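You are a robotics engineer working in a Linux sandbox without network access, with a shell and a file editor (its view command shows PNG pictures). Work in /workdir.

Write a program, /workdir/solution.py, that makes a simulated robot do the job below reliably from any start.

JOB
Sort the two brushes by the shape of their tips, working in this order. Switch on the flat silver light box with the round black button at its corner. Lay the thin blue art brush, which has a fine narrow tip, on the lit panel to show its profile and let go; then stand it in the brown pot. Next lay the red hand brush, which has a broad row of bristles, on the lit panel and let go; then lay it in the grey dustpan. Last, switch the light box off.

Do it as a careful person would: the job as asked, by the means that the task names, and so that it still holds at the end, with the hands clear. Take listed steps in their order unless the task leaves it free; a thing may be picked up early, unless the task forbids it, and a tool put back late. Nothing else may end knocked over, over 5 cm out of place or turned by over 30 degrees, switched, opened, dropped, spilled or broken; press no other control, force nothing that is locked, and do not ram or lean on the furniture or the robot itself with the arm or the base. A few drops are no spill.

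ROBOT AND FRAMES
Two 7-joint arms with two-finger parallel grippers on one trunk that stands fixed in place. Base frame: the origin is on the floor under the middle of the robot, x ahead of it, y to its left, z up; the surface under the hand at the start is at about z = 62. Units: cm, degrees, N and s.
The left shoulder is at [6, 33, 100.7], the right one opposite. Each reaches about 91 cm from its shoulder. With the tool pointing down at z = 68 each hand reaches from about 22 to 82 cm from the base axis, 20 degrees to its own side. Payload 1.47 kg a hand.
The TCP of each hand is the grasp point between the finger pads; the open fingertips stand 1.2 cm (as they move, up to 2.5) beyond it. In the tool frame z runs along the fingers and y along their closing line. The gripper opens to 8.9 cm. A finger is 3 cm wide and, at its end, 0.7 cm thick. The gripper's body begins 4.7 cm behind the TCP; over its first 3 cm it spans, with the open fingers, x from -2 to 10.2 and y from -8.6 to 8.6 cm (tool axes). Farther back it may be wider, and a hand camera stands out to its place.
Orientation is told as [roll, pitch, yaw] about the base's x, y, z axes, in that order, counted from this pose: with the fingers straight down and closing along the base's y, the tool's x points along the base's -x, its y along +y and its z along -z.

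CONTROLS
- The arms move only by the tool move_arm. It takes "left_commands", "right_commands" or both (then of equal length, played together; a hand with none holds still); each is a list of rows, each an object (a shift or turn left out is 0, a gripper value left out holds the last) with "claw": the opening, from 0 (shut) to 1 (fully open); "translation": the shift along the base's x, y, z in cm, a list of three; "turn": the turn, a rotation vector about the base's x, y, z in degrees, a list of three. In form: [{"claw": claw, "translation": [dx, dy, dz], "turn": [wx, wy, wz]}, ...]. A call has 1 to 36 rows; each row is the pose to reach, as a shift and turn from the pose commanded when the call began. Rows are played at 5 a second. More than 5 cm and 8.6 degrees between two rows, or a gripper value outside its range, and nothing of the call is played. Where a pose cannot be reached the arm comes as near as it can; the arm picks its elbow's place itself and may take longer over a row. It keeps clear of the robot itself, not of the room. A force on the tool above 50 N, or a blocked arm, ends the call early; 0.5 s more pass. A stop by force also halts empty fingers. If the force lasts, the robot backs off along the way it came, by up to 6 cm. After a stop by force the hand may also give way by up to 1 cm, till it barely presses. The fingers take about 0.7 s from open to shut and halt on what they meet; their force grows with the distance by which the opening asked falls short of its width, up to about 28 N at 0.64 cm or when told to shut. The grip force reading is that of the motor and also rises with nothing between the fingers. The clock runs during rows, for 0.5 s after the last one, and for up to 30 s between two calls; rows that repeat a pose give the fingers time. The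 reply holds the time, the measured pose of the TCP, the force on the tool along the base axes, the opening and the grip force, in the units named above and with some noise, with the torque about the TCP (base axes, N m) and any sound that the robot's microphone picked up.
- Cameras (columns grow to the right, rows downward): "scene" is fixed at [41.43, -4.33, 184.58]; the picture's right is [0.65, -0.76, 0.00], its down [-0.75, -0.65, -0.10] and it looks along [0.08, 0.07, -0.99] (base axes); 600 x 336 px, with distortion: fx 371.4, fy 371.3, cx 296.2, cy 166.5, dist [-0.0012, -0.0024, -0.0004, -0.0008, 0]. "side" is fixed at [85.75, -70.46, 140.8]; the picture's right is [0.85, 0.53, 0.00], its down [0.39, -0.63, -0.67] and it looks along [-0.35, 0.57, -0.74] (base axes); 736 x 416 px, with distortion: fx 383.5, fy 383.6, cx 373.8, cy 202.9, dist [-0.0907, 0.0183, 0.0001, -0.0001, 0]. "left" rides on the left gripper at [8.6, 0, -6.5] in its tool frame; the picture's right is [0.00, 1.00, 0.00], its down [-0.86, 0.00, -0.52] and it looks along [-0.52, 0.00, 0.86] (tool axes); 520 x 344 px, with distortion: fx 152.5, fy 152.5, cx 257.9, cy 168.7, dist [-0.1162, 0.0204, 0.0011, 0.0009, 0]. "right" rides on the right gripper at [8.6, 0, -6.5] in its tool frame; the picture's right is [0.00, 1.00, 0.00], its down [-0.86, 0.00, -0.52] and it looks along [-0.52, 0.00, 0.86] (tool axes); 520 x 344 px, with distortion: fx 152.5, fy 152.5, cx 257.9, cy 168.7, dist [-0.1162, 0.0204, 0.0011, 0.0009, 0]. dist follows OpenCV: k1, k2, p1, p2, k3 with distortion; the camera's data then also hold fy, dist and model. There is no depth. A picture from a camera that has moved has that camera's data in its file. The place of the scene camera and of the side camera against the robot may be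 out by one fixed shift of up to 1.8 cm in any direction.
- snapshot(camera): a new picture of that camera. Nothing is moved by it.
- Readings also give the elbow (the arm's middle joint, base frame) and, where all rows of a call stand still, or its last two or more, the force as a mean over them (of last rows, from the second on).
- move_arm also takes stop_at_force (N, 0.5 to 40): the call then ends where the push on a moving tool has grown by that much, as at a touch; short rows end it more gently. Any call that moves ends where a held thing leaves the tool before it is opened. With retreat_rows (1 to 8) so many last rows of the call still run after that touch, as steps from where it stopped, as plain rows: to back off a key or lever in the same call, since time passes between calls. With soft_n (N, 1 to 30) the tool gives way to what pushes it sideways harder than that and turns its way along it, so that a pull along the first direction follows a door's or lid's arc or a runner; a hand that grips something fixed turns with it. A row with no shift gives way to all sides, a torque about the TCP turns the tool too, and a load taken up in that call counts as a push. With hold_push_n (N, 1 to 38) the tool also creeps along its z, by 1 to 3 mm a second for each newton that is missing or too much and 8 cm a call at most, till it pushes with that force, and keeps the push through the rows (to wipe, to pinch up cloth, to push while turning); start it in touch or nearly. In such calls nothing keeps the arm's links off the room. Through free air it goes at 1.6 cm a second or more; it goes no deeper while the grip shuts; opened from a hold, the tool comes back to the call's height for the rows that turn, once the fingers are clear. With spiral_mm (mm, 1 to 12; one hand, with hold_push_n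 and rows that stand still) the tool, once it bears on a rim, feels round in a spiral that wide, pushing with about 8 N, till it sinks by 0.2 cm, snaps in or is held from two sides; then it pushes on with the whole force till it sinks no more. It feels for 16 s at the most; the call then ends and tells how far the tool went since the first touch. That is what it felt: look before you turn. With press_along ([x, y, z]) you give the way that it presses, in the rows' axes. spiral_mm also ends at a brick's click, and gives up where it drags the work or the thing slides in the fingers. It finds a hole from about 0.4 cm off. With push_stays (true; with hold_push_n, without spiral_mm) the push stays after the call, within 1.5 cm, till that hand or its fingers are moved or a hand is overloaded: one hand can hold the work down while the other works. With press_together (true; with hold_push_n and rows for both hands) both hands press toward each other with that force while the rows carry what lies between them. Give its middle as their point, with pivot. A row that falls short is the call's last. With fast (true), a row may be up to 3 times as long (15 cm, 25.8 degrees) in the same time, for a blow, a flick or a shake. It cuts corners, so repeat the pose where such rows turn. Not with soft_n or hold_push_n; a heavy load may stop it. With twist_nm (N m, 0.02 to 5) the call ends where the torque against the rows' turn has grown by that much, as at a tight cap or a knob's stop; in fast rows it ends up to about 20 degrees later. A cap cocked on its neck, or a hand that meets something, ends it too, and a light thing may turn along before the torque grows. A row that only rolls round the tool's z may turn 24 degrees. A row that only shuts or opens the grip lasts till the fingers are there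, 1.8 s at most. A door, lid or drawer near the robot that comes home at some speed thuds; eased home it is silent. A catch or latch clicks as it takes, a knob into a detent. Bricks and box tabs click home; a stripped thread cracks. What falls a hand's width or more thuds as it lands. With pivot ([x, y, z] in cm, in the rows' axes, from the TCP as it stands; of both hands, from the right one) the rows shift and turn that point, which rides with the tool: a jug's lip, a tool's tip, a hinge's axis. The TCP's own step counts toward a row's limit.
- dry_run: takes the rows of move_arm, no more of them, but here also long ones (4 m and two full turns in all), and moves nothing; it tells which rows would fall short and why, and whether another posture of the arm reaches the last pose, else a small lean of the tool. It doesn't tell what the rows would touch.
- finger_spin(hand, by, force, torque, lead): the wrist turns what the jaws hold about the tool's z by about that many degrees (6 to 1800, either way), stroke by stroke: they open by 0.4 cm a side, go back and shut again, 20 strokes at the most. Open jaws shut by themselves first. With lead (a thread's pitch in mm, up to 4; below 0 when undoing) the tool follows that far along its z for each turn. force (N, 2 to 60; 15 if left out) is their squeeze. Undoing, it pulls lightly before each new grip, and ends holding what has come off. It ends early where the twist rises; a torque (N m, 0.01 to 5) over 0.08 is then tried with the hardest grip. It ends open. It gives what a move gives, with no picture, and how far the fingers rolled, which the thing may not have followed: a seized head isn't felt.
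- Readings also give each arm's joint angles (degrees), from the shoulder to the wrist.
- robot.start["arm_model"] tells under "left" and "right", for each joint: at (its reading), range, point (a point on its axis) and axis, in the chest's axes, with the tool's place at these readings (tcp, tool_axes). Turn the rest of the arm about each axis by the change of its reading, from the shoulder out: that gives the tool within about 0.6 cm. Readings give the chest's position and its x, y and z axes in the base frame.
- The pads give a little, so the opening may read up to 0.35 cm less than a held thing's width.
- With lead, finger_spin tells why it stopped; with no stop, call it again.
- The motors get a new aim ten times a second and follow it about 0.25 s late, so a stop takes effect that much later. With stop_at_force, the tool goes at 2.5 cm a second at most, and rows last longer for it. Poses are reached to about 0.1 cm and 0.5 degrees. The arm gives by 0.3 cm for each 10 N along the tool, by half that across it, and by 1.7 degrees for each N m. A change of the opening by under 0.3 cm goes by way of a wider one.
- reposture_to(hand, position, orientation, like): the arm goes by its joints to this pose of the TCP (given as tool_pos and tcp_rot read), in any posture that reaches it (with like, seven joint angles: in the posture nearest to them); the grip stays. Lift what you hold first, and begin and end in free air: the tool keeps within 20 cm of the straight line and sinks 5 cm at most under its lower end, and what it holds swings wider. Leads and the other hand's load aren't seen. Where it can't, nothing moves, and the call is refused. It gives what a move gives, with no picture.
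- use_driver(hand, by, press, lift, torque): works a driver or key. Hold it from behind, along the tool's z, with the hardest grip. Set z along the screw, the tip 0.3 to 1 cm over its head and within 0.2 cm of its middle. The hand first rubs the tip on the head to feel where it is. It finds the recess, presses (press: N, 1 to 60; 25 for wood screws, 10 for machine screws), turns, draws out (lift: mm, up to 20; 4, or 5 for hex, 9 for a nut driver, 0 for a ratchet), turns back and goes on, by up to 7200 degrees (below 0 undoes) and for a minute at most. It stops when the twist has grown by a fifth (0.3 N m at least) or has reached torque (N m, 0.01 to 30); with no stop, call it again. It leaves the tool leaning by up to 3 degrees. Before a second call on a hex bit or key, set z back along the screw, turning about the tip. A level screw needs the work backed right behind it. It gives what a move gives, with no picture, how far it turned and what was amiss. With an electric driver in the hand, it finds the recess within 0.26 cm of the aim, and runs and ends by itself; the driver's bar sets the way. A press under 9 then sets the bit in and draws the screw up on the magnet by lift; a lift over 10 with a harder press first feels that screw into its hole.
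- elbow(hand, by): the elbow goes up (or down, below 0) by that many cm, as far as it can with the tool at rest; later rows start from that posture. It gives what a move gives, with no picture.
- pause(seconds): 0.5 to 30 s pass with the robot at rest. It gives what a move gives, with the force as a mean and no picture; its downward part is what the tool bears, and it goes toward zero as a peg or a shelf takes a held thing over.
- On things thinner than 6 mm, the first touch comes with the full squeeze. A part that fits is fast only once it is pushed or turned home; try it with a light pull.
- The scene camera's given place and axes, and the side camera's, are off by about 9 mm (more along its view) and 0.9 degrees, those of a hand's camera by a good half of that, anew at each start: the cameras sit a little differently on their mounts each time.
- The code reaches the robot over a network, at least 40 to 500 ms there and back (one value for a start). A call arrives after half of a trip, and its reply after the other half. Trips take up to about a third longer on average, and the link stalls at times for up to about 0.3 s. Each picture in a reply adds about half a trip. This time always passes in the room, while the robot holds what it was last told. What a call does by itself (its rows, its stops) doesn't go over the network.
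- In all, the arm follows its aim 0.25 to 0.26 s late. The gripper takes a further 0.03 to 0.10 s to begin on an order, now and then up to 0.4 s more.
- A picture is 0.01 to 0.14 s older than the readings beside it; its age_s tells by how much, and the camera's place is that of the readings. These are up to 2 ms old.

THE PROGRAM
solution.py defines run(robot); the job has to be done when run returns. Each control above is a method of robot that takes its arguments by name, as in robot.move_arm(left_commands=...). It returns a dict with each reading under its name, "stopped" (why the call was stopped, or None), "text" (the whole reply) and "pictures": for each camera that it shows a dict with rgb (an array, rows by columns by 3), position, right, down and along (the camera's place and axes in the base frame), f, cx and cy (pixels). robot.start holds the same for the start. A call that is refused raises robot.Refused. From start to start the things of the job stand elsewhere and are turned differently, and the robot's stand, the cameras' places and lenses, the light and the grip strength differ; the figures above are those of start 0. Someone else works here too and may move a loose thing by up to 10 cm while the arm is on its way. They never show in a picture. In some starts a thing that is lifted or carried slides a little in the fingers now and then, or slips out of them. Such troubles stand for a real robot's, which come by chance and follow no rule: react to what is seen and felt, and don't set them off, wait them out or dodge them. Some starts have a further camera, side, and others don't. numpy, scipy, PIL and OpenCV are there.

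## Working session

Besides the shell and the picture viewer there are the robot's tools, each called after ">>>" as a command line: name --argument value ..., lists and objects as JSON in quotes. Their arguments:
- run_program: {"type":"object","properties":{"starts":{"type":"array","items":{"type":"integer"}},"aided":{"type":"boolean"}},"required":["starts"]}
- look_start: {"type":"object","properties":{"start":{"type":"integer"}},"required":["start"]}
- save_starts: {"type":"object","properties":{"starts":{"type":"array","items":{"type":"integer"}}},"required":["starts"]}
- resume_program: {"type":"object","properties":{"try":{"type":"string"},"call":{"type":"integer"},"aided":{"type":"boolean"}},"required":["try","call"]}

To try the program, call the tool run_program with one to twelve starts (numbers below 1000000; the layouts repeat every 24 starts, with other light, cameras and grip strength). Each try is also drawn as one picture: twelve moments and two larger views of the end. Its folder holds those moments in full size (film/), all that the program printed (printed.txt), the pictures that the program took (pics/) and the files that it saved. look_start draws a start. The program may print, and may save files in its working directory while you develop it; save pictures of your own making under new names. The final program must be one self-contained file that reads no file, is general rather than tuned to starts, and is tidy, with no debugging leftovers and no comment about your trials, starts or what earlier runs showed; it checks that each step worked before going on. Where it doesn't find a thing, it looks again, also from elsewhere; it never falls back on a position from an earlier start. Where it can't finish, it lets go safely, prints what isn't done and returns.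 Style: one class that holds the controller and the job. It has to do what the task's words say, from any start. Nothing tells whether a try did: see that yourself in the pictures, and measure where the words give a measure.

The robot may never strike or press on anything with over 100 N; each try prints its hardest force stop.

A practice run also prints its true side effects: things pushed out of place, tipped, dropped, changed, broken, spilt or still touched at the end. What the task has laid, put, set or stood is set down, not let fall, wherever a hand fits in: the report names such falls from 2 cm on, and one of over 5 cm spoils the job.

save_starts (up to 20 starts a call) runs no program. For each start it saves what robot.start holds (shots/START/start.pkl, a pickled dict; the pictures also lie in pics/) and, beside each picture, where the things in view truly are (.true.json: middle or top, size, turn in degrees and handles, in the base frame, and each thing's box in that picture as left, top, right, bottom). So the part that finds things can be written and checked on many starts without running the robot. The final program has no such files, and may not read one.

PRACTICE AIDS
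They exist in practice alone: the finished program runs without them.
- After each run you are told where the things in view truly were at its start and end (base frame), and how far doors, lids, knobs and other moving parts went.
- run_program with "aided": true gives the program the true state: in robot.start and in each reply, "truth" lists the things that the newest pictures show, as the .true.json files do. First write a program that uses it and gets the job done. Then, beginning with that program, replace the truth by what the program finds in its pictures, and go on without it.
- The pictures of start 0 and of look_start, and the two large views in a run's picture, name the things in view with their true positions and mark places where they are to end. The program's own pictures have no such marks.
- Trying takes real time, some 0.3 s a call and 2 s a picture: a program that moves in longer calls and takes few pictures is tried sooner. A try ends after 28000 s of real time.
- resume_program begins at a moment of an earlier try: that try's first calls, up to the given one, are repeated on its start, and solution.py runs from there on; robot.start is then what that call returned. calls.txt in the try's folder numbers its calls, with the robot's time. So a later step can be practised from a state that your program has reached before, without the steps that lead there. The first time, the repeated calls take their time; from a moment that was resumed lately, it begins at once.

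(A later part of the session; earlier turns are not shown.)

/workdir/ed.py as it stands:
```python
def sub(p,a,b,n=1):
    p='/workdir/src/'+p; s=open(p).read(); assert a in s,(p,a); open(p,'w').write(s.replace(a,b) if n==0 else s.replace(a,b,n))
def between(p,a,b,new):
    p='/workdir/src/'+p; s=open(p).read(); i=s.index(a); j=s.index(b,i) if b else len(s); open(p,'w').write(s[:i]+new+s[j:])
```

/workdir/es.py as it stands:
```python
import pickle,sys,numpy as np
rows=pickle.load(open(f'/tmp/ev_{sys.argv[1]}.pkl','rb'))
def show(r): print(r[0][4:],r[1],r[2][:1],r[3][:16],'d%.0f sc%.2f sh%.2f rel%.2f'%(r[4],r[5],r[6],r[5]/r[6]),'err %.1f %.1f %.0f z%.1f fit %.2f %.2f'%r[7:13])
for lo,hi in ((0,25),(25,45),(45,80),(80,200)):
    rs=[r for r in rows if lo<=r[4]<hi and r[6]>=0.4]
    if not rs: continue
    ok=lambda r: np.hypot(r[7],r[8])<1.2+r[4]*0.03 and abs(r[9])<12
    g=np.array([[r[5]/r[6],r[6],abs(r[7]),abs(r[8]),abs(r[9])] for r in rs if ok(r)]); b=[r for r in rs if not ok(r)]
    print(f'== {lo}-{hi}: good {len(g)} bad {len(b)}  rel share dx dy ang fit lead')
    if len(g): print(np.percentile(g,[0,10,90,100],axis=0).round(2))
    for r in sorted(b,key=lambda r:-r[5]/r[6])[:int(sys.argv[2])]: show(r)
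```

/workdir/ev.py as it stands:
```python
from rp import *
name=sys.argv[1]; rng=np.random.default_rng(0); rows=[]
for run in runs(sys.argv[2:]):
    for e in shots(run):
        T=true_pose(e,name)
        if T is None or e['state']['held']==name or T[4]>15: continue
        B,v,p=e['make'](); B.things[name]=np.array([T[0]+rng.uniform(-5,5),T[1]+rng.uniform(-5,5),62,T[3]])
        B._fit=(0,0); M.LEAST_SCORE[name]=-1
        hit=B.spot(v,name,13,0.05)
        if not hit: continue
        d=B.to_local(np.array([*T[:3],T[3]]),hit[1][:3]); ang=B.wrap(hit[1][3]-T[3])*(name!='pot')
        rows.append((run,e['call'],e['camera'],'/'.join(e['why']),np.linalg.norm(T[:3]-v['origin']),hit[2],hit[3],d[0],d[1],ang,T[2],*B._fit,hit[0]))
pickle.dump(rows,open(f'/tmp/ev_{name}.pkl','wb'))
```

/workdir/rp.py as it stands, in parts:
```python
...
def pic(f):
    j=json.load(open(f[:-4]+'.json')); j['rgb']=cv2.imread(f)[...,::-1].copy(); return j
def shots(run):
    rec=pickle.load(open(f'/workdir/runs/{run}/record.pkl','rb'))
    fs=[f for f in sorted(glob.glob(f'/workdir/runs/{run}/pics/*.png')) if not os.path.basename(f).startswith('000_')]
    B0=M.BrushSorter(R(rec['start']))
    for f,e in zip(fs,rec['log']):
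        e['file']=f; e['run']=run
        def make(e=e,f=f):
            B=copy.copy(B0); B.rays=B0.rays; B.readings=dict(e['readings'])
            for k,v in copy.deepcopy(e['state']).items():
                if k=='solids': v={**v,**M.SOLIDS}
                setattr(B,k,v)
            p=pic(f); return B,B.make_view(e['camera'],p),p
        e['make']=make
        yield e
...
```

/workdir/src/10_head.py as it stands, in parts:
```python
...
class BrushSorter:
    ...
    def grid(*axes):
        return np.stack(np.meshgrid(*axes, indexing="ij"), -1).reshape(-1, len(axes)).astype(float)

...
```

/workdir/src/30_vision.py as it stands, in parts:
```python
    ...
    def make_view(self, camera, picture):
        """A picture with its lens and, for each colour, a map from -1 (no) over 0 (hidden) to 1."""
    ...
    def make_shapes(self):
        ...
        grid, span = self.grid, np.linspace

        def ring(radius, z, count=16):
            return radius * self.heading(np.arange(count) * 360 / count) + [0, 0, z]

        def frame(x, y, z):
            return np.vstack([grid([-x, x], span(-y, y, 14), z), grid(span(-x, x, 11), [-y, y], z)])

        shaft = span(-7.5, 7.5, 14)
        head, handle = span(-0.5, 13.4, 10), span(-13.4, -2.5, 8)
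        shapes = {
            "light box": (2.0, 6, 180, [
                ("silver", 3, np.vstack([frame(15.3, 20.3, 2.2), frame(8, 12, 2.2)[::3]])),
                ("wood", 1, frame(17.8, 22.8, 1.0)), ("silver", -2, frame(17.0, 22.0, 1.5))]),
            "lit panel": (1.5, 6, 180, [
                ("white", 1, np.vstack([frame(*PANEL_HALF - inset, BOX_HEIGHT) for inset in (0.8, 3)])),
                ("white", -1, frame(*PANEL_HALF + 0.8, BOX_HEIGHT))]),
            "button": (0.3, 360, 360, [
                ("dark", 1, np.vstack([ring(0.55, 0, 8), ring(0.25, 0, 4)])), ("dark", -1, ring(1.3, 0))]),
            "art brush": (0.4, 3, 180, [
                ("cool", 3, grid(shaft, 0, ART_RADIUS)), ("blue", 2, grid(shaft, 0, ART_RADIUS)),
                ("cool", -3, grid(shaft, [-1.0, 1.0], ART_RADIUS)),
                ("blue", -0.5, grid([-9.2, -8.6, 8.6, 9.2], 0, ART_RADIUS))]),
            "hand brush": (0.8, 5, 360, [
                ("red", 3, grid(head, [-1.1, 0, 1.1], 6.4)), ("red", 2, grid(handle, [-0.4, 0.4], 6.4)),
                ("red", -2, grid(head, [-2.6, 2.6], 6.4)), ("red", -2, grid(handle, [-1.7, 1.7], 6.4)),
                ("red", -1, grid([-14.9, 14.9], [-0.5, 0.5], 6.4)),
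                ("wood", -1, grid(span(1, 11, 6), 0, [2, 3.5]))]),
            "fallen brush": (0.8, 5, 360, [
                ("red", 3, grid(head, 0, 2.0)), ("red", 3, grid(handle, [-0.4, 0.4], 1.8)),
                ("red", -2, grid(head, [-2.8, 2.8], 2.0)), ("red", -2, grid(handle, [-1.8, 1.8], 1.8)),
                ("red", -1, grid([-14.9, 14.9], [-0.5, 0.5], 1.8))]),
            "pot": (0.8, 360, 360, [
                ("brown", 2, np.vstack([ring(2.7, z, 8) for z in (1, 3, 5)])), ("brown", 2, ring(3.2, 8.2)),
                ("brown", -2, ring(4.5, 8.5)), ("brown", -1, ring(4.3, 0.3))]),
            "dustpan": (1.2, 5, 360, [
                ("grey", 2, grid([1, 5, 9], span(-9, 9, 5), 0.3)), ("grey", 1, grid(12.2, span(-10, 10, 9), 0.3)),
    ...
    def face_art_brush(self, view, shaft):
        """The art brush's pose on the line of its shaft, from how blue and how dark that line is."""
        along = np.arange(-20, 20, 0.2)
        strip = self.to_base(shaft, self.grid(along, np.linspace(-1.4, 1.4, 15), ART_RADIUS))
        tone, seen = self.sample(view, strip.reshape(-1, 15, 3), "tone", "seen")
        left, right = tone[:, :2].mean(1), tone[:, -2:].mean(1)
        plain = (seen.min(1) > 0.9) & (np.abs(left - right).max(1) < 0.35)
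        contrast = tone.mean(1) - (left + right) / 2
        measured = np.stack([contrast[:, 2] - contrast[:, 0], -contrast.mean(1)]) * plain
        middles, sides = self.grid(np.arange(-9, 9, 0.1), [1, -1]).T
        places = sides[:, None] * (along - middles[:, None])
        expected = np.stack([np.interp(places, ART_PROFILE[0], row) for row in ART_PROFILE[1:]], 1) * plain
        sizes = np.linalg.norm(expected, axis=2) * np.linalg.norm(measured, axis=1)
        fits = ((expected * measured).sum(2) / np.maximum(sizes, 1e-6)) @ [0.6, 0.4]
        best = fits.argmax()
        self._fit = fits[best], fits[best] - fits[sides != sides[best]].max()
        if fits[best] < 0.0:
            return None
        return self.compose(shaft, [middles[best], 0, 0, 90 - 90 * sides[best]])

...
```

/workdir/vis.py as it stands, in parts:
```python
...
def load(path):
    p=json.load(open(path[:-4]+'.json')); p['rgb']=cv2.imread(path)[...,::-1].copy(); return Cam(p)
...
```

View /workdir/v/a.jpg

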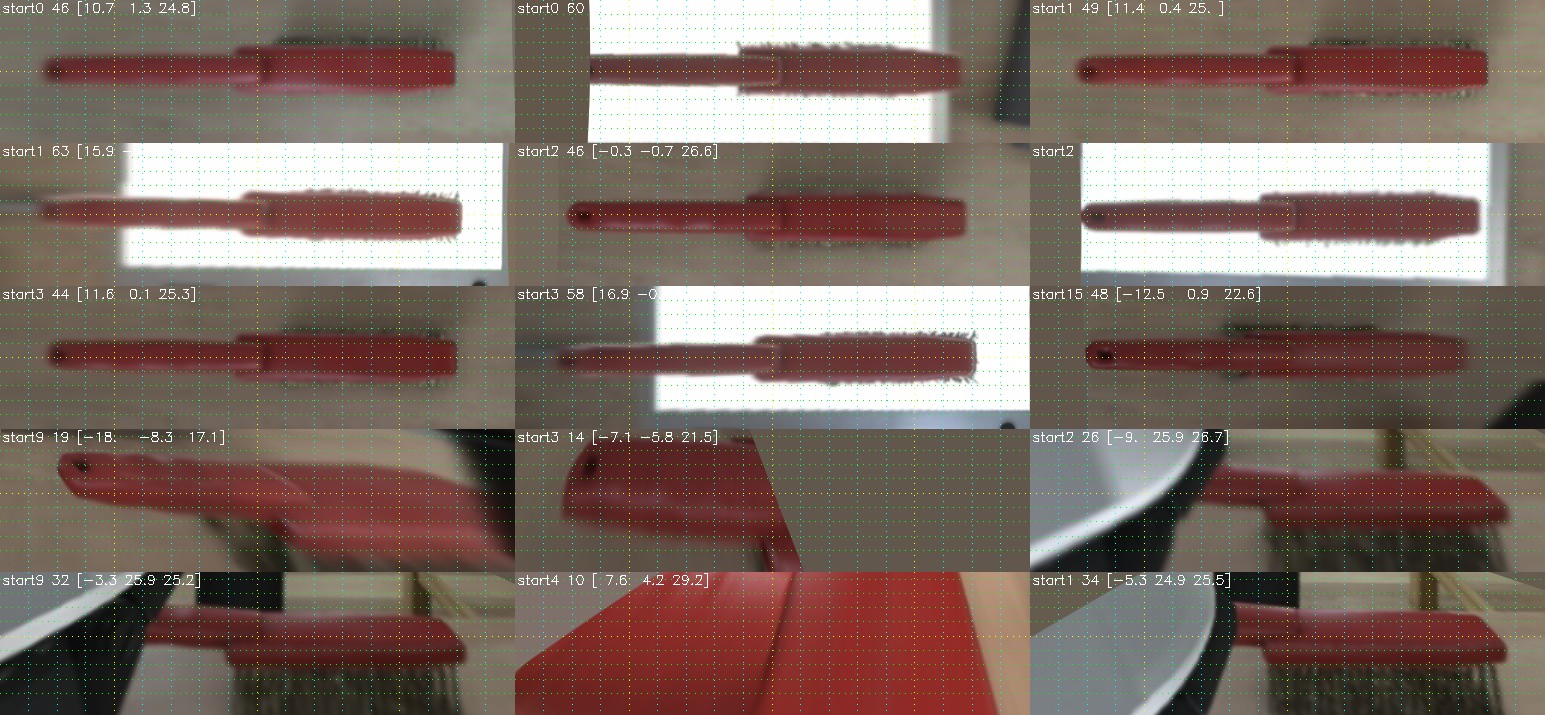

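```bash
cd /workdir; python3 - <<'E'
from ed import *
between('30_vision.py','''            "hand brush": (0.8, 5, 360, [''','''            "fallen brush"''','''            "hand brush": (0.8, 5, 360, [
                ("red", 3, grid(head, [-1.0, 0, 1.0], 5.6)), ("red", 2, grid(handle, [-0.4, 0.4], 6.7)),
                ("red", -2, grid(head, [-2.6, 2.6], 5.6)), ("red", -2, grid(handle, [-1.7, 1.7], 6.7)),
                ("red", 1, ends([13.0, 13.4, 13.8])), ("red", -1, ends([14.6, 15.2, 16.0])),
                ("wood", -1, grid(span(1, 11, 6), 0, [2, 3.5]))]),
''')
sub('30_vision.py','''        shaft = span(-7.5''','''        def ends(reach):
            return np.vstack([grid(reach, 0, 5.2), grid(np.negative(reach), 0, 7.0)])

        shaft = span(-7.5''')
sub('30_vision.py','''        self._fit = fits[best], fits[best] - fits[sides != sides[best]].max()
        if fits[best] < 0.0:''','''        if fits[best] < 0.7:''')
s=open('rp.py').read()
s=s.replace("""    for f,e in zip(fs,rec['log']):""","""    for k in ('scene','left','right'): B0.make_view(k,pic(f'/workdir/runs/{run}/pics/000_{k}.png'))
    for f,e in zip(fs,rec['log']):""").replace("setattr(B,k,v)","k=='wood' or setattr(B,k,v)")
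open('rp.py','w').write(s)
E
cat > e2.sh <<'E'
n=$1; k=$2; shift; shift; python3 ev.py "$n" "$@"; echo "#### $n"; python3 es.py "$n" $k | sed 's/fit 0.00 0.00//' | tr -s ' ' | tr -d '\n' | sed 's/==/\n==/g; s/start/\n  /g; s/rel share dx dy ang fit lead//g'; echo
E
(bash e2.sh 'hand brush' 3 '010*' '013*' > /tmp/a & bash e2.sh dustpan 2 '010*' '013*' > /tmp/b; wait; cat /tmp/a /tmp/b); python3 - <<'E'
import pickle
for r in pickle.load(open('/tmp/ev_dustpan.pkl','rb')):
    if r[5]/r[6]<0.5 and r[6]>0.6 and r[4]<45: print(r[0],r[1],r[2],r[3],'%.0f %.2f %.2f %.1f %.1f'%r[4:9])
E
```

```text
#### hand brush

== 0-25: good 23 bad 3 [[0.68 0.77 0.05 0. 0.01] [0.77 0.83 0.06 0.03 0.04] [1. 1. 0.36 0.28 0.91] [1. 1. 0.82 0.42 1.4 ]]
  8 26 l close_look/pick d23 sc0.50 sh0.51 rel0.99 err 0.4 -0.6 -180 z65.9 
  3 14 l close_look/pick d20 sc0.54 sh0.57 rel0.95 err -0.7 0.0 179 z65.9 
  12 15 l close_look/pick d20 sc0.43 sh0.60 rel0.71 err -13.7 0.1 1 z65.9 
== 25-45: good 82 bad 7 [[0.69 0.51 0.02 0.02 0. ] [0.82 0.68 0.06 0.14 0.16] [1. 1. 0.49 0.87 2.29] [1. 1. 1.93 1.67 4.35]]
  1 79 r close_look/switc d31 sc0.59 sh0.67 rel0.89 err 0.4 0.1 175 z66.3 
  5 16 l close_look/pick d41 sc0.69 sh0.78 rel0.89 err 3.5 -0.2 177 z65.9 
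  3 74 r switch/persist d30 sc0.72 sh0.96 rel0.75 err -4.9 0.1 1 z66.3 
== 45-80: good 40 bad 2 [[0.87 0.97 0.01 0.02 0. ] [0.97 1. 0.04 0.05 0.05] [1. 1. 0.7 0.79 0.59] [1. 1. 0.93 1.08 0.9 ]]
  14 5 l survey/persist d61 sc0.40 sh0.40 rel1.00 err 0.7 -0.5 -179 z65.9 
  14 16 r close_look/pick d46 sc0.81 sh0.87 rel0.93 err 4.5 0.4 -179 z65.9 
== 80-200: good 22 bad 0 [[0.97 0.69 0.14 0.1 0.04] [0.99 1. 0.37 0.18 0.16] [1. 1. 1.52 1.57 0.75] [1. 1. 2.43 3.91 1.22]]
#### dustpan

== 0-25: good 9 bad 0 [[0.68 0.44 0.03 0.06 0.02] [0.7 0.53 0.05 0.1 0.13] [0.99 1. 0.56 0.49 1.09] [0.99 1. 0.8 0.54 1.67]]
== 25-45: good 49 bad 2 [[0.41 0.58 0.03 0.01 0.01] [0.54 0.68 0.1 0.03 0.11] [1. 1. 0.8 0.91 2.07] [1. 1. 1.65 1.54 3.85]]
  2 46 r close_look/pick d44 sc0.24 sh0.40 rel0.59 err -4.9 1.8 5 z65.2 
  1 79 r close_look/switc d30 sc0.30 sh0.68 rel0.44 err -0.5 2.2 -3 z65.2 
== 45-80: good 53 bad 11 [[0.36 0.42 0. 0. 0.01] [0.59 0.74 0.07 0.09 0.06] [0.98 1. 1.1 1.43 1.72] [1. 1. 1.58 2.79 8.68]]
  2 26 l close_look/lay d52 sc0.44 sh0.53 rel0.83 err -0.3 3.2 -3 z65.2 
  15 18 r close_look/pick d74 sc0.34 sh0.49 rel0.69 err -0.2 -16.6 56 z65.2 
== 80-200: good 34 bad 2 [[0.53 0.71 0.11 0.06 0.06] [0.85 1. 0.21 0.19 0.13] [1. 1. 2.04 1.82 1.64] [1. 1. 4.6 2.58 2.45]]
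  1 16 l close_look/pick d80 sc0.28 sh0.46 rel0.61 err 4.4 3.8 -97 z65.2 
  1 18 l close_look/pick d82 sc0.30 sh0.49 rel0.60 err 4.2 5.7 -95 z65.2 
010_start0 73 left close_look/switch 35 0.40 0.99 -0.2 0.3
010_start0 77 left switch/persist 36 0.41 0.99 -0.2 0.2
010_start1 79 right close_look/switch 30 0.30 0.68 -0.5 2.2
010_start1 83 right switch/persist 31 0.29 0.60 -0.2 -0.1
010_start2 70 right close_look/switch 40 0.48 1.00 -0.8 0.1
010_start2 74 right switch/persist 40 0.42 1.00 -0.8 -0.4
```

```bash
cd /workdir && ls && cat build.sh && cat src/10_head.py src/20_arm.py
```

```text
build.sh
debug_tail.py
e2.sh
ed.py
es.py
ev.py
kin.py
lg.py
m.py
mm.py
mont.py
pics
probe_base.py
res0.pkl
res16.pkl
rp.py
runs
shots
solution.py
src
start0
t1.py
t2.py
t3.py
t4.py
t5.py
t6.py
t7.py
t8.py
tab.py
tp.py
tv.py
tvs.py
v
vis.py
#!/bin/bash
cd /workdir
if [ "$1" = final ]; then cat src/*.py > solution.py; else cat src/*.py debug_tail.py > solution.py; fi
python3 -c "import solution" && wc -l solution.py
"""Sort two brushes by the shape of their tips, showing each on a light box first.

Units are cm and degrees in the base frame. A tool pose is [x, y, z, yaw, tilt]: yaw is the
heading that the hand camera faces, and a positive tilt swings the fingers toward it.
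A thing's pose is [x, y, z of what it rests on, yaw].
"""
import cv2
import numpy as np
from scipy.spatial.transform import Rotation

HANDS = ("left", "right")
SIDE = {"left": 1, "right": -1}
DESK_Z = 62.0
DESK_HALF = np.array([34.75, 48.5])
FULL_OPENING = 8.9
TOOL_DOWN = np.diag([-1.0, 1.0, -1.0])
FINGERTIPS = np.array([[1.5, -4.8, 0.93], [1.5, 4.8, 0.93]])  # as the hand camera sees them, open
# Balls that fill an arm's links: a joint, a radius, and shifts from that joint along the last five axes.
LINK_BALLS = np.array([
    (1, 8.0, 0, 0, 0, 0, 0), (1, 8.0, -10, 0, 0, 0, 0), (1, 7.0, -20, 0, 0, 0, 0), (2, 7.0, 0, 0, 0, 0, 0),
    (3, 6.5, 0, 0, 0, 0, 0), (3, 6.5, 0, 7.5, 0, 0, 0), (4, 7.0, 0, 5, 30, 0, 0), (4, 6.5, 0, 0, 24, 0, 0),
    (4, 6.0, 0, 0, 16, 2, 0), (4, 5.0, 0, 0, 8, 8, 0), (5, 5.5, 0, 0, 0, 7.5, 0), (5, 6.0, 0, 0, 0, 0, 0),
    (6, 6.0, 0, 0, 0, 0, 9)])
WOOD_TONE = np.array([4.89, 4.72, 4.565])  # log colour of the desk under neutral light

BOX_HEIGHT = 2.2
BOX_HALF = np.array([16.0, 21.0])
BUTTON = np.array([-14.0, -16.5, 2.4])  # in the light box's frame
PANEL_MIDDLE = np.array([0.9, 0.0, BOX_HEIGHT])
PANEL_HALF = np.array([12.6, 18.5])
POT_RADIUS, POT_HEIGHT, POT_FLOOR = 3.8, 8.5, 0.7
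PAN_FLOOR = 0.3
ART_HALF, ART_RADIUS = 11.25, 0.45  # the art brush's x points to its tip
ART_PROFILE = np.array([  # along it, over shaft, ferrule and hairs: how blue it looks, and how dark
    [-11.6, -10.8, -5.0, 2.0, 4.6, 5.3, 7.7, 8.5, 10.0, 11.5],
    [0.0, 0.15, 0.55, 0.85, 0.7, 0.2, 0.15, -0.25, -0.25, 0.0],
    [0.0, 0.2, 0.5, 0.7, 0.6, 0.3, 0.25, 0.6, 0.5, 0.0]])
PAN_MIDDLE = np.array([3.7, 0.0, PAN_FLOOR])  # the dustpan's x points to its lip
LEAN = 12.0  # of the art brush as it is let go in the pot

# What to keep clear of: the margin wanted, and blocks (middle, half sizes, rounding) in the thing's frame.
SOLIDS = {
    "robot": (4.0, [(0, 0, 37, 15, 46, 37, 0)]),
    "desk": (6.0, [(0, 97, 50, 200, 40, 150, 0), (76, 0, 50, 40, 200, 150, 0),  # the walls of its corner
                   (0, -101, 0, 200, 40, 18, 0), (-90, -101, 0, 50, 40, 45, 0)]),  # the bench beside it
    "light box": (1.5, [(0, 0, 1.1, 16, 21, 1.1, 0)]),
    "pot": (2.0, [(0, 0, 4.25, 0, 0, 4.25, POT_RADIUS)]),
    "dustpan": (2.0, [(-3.9, 0, 2.9, 0.8, 12.2, 2.9, 0), (-10.6, 0, 5.5, 6.6, 1.3, 1, 0)]
                + [(x, y, top / 2, 2.2, 0.4, top / 2, 0) for y in (-11.8, 11.8)
                   for x, top in ((-2, 5.5), (2.4, 5.2), (6.8, 3.4), (11.2, 1.6))]),
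    "art brush": (1.0, [(0, 0, ART_RADIUS, ART_HALF, ART_RADIUS, ART_RADIUS, 0)]),
    "standing brush": (3.0, [(0, 0, 12, 0, 0, 12, 11)]),
    "hand brush": (2.0, [(6.3, 0, 3.9, 7.9, 1.8, 3.9, 0), (-7.8, 0, 6.5, 6.4, 1.2, 1.2, 0)]),  # x to its head
}
FORMS = {"light box": ("light box", "lit panel"), "art brush": ("art brush",), "hand brush": ("hand brush",)}
LEAST_SCORE = {"light box": 0.5, "art brush": 0.22, "hand brush": 0.55, "pot": 0.45, "dustpan": 0.45}
TOO_COSTLY = 14.0
MOVABLE = ("pot", "dustpan", "hand brush", "art brush")
HOME = {"art brush": "pot", "hand brush": "dustpan"}
WIDTH = {"art brush": 0.9, "hand brush": 3.6}
LEAST_WIDTH = {"art brush": 0.2, "hand brush": 1.2}
JAWS = {"art brush": 3.0, "hand brush": 6.4}
STANDING_TILTS = (-22, -32, -42)
FINGER_CORNER = 1.3
HOVER = 12.0


class BrushSorter:
    """Finds the things with the cameras, plans on a model of the arms, and does the job."""

    def __init__(self, robot):
        self.robot = robot
        self.readings = dict(robot.start)
        self.arms = {hand: self.arm_model(hand) for hand in HANDS}
        self.aim = {hand: self.measured(hand) for hand in HANDS}  # the pose last commanded
        self.shapes = self.make_shapes()
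        self.solids = dict(SOLIDS)
        self.camera_shift = {hand: np.zeros(3) for hand in HANDS}
        self.wood = {}
        self.rays = {}
        self.things = {"robot": np.zeros(4)}  # poses
        self.doubt = {}  # how far each pose may be out
        self.form = {}  # how a brush lies, as a key of the shapes and solids
        self.holder = None
        self.held = None
        self.grasp = None  # the tool's pose in the held thing's frame

    # ------------------------------------------------------------------ geometry

    @staticmethod
    def ramp(value, low, high):
        return np.clip((value - low) / (high - low), 0.0, 1.0)

    @staticmethod
    def wrap(angle):
        return (angle + 180.0) % 360.0 - 180.0

    @staticmethod
    def grid(*axes):
        return np.stack(np.meshgrid(*axes, indexing="ij"), -1).reshape(-1, len(axes)).astype(float)

    @staticmethod
    def heading(yaw):
        angle = np.radians(yaw)
        return np.stack([np.cos(angle), np.sin(angle), np.zeros_like(angle)], -1)

    @staticmethod
    def to_base(pose, point):
        """Points of a thing's frame in the base frame."""
        pose, point = np.asarray(pose), np.asarray(point)
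        cos, sin = np.cos(np.radians(pose[..., 3])), np.sin(np.radians(pose[..., 3]))
        return np.stack([pose[..., 0] + cos * point[..., 0] - sin * point[..., 1],
                         pose[..., 1] + sin * point[..., 0] + cos * point[..., 1],
                         pose[..., 2] + point[..., 2]], -1)

    @staticmethod
    def to_local(pose, point):
        """Points of the base frame in a thing's frame."""
        cos, sin = np.cos(np.radians(pose[3])), np.sin(np.radians(pose[3]))
        return (np.asarray(point) - pose[:3]) @ np.array([[cos, -sin, 0], [sin, cos, 0], [0, 0, 1]])

    @classmethod
    def compose(cls, pose, inner):
        """A thing's or tool's pose, given in another thing's frame, in the base frame."""
        pose, inner = np.asarray(pose, float), np.asarray(inner, float)
        place = cls.to_base(pose, inner)
        rest = np.broadcast_to(inner[..., 3:], place.shape[:-1] + inner[..., 3:].shape[-1:]).copy()
        rest[..., 0] += pose[..., 3]
        return np.concatenate([place, rest], -1)

    @classmethod
    def backed_off(cls, pose, distance):
        """Tool poses drawn back along the fingers."""
        pose = np.array(pose, float)
        pose[..., :3] -= distance * cls.tool_axes(pose)[..., 2]
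        return pose

    @classmethod
    def tool_axes(cls, pose):
        """The tool's x, y and z as columns."""
        pose = np.asarray(pose, float)
        ahead, tilt = cls.heading(pose[..., 3]), np.radians(pose[..., 4:5])
        up = np.array([0.0, 0.0, 1.0])
        x = -np.cos(tilt) * ahead - np.sin(tilt) * up
        z = np.sin(tilt) * ahead - np.cos(tilt) * up
        return np.stack([x, np.cross(z, x), z], -1)

    # ------------------------------------------------------------------ model of the arms

    def arm_model(self, hand):
        model = self.robot.start["arm_model"][hand]
        chest = np.array(self.readings["chest position"])
        turn = np.array(self.readings["chest axes"])
        axes = np.array(model["axis"]) @ turn
        return {"at": np.array(model["at"]), "range": np.array(model["range"]),
                "points": np.array(model["point"]) @ turn + chest,
                "axes": axes / np.linalg.norm(axes, axis=1, keepdims=True),
                "tcp": np.array(model["tcp"]) @ turn + chest,
                "tool": (np.array(model["tool_axes"]) @ turn).T}

    def joints(self, hand):
        return np.array(self.readings[hand + "_joint angles"])

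    def opening(self, hand):
        return self.readings[hand + "_width"]

    def measured(self, hand):
        """The TCP's place and axes."""
        turn = Rotation.from_euler("xyz", self.readings[hand + "_tcp_rot"], degrees=True)
        return np.array(self.readings[hand + "_tool_pos"]), turn.as_matrix() @ TOOL_DOWN

    def pose(self, hand):
        _, pitch, yaw = self.readings[hand + "_tcp_rot"]
        pose = np.array([*self.readings[hand + "_tool_pos"], yaw, -pitch])
        return self.wound(hand, pose, self.joints(hand)[6])

    def azimuth(self, hand, pose):
        offset = pose[..., :2] - self.arms[hand]["points"][1, :2]
        return np.degrees(np.arctan2(offset[..., 1], offset[..., 0]))

    def wound(self, hand, pose, wrist=0.0):
        """Poses with yaw counted as the last joint winds, so that a steady turn keeps off its stops."""
        pose = np.array(pose, float)
        middle = self.azimuth(hand, pose) + SIDE[hand] * (wrist + 180)
        pose[..., 3] = middle + self.wrap(pose[..., 3] - middle)
        return pose

    def chain(self, hand, joints):
        """TCP, tool axes, and each joint's point and axis, for rows of joint angles."""
        arm = self.arms[hand]
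        turn = np.tile(np.eye(3), (len(joints), 1, 1))
        shift = np.zeros((len(joints), 3))
        points, axes = [], []
        for point, axis, angle in zip(arm["points"], arm["axes"], np.radians(joints - arm["at"]).T):
            points.append(turn @ point + shift)
            axes.append(turn @ axis)
            cross = np.cross(np.eye(3), axis)
            angle = angle[:, None, None]
            turn = turn @ (np.eye(3) + np.sin(angle) * cross + (1 - np.cos(angle)) * (cross @ cross))
            shift = points[-1] - turn @ point
        return turn @ arm["tcp"] + shift, turn @ arm["tool"], np.stack(points, 1), np.stack(axes, 1)

    def follow(self, hand, joints, paths, swivel=1.0):
        """Joint angles and misses along tool paths [path, step, 5], by least joint motion.

        That is how the arm itself moves; with swivel 0 the third joint is held still.
        """
        joints = np.tile(joints, (len(paths), 1)) if joints.ndim == 1 else joints
        ease = np.array([1, 1, swivel, 1, 1, 1, 1])
        trail, misses = [], []
        for goal in paths.transpose(1, 0, 2):
            goal_axes = self.tool_axes(goal)
            for _ in range(2):
                tcp, tool, points, axes = self.chain(hand, joints)
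                twist = np.cross(tool, goal_axes, axis=1).sum(2) / 2
                error = np.hstack([goal[:, :3] - tcp, 30 * twist])
                rates = np.concatenate([np.cross(axes, tcp[:, None] - points), 30 * axes], 2) * ease[:, None]
                normal = rates.transpose(0, 2, 1) @ rates + np.eye(6)
                step = np.degrees(rates @ np.linalg.solve(normal, error[..., None]))[..., 0] * ease
                joints = joints + step / np.maximum(1, np.abs(step).max(1, keepdims=True) / 25)
            trail.append(joints)
            misses.append(np.linalg.norm(error, axis=1))
        return np.stack(trail, 1), np.stack(misses, 1)

    def posture(self, hand, poses):
        """Joint angles and misses for rows of tool poses, with the elbow straight above the arm."""
        azimuth = self.azimuth(hand, poses)
        joints = np.tile([0.0, 25, 0, 105, 0, 50, 0], (len(poses), 1))
        joints[:, 0] = -SIDE[hand] * azimuth
        joints[:, 6] = self.wrap(SIDE[hand] * (poses[:, 3] - azimuth) - 180)
        trail, misses = self.follow(hand, joints, np.repeat(poses[:, None], 4, 1), swivel=0.0)
        return trail[:, -1], misses[:, -1]

    @staticmethod
    def finger_reach(opening):
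        """How far the fingertips stand beyond the TCP."""
        return np.sqrt(5.5 ** 2 - (opening / 2 - 0.9) ** 2) - 3.0

    def hand_balls(self, opening):
        """Balls [x, y, z, radius] that fill the gripper and its camera, in the tool frame."""
        tip, inner = self.finger_reach(opening), opening / 2
        finger = [(x, inner + 0.4, tip - 0.6, 0.55) for x in (-1, 0, 1)]
        finger += [(x, inner + 0.6, tip - back, 0.75) for x in (-0.8, 0.8) for back in (1.6, 2.7)]
        finger += [(x, inner + 1.1, tip - 4.1, 1.1) for x in (-0.6, 0.6)]
        finger += [(0, inner + 2.6, tip - 6.1, 1.5), (0, inner / 2 + 3.0, tip / 2 - 7.6, 1.7),
                   (0, inner / 2 + 1.2, tip / 2 - 6.4, 1.4), (0, 2.4, -10.6, 3.7)]
        body = [(0, 0, -15, 4.6), (-5, 0, -12, 3.6), (0, 0, -20, 5.0),
                (5, 0, -13, 2.0), (7, 0, -10.5, 1.8), (8.6, 0, -7.3, 2.6)]
        return np.array(finger + [(x, -y, z, r) for x, y, z, r in finger] + body)

    def arm_balls(self, hand, joints, carried):
        """Balls [row, ball, 4] that fill the arm's links, followed by those riding on the tool."""
        tcp, tool, points, axes = self.chain(hand, joints)
        links = points[:, LINK_BALLS[:, 0].astype(int)] + SIDE[hand] * LINK_BALLS[:, 2:] @ axes[:, 2:]
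        riding = tcp[:, None] + carried[:, :3] @ tool.transpose(0, 2, 1)
        middles, radii = np.concatenate([links, riding], 1), np.append(LINK_BALLS[:, 1], carried[:, 3])
        return np.dstack([middles, np.broadcast_to(radii, middles.shape[:2])])

    def thing_balls(self, name):
        """Balls that fill a brush, in its own frame."""
        balls = []
        for block in self.solids[self.form.get(name, name)][1]:
            middle, half = np.array(block[:3]), np.array(block[3:6])
            radius = half.min()
            spans = [np.linspace(-h, h, 1 + int(np.ceil(h))) for h in half - radius]
            balls.append(self.grid(*spans, radius) + [*middle, 0])
        return np.vstack(balls)

    def carried_balls(self, hand):
        """What the hand holds and the gripper itself, in the tool frame."""
        balls = self.hand_balls(self.opening(hand))
        if hand != self.holder:
            return balls
        load = self.thing_balls(self.held)
        load[:, :3] = (load[:, :3] - self.grasp[:3]) @ self.tool_axes(self.grasp)
        return np.vstack([load, balls])

    def present_balls(self, hand):
        return self.arm_balls(hand, self.joints(hand)[None], self.carried_balls(hand))[0]
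```

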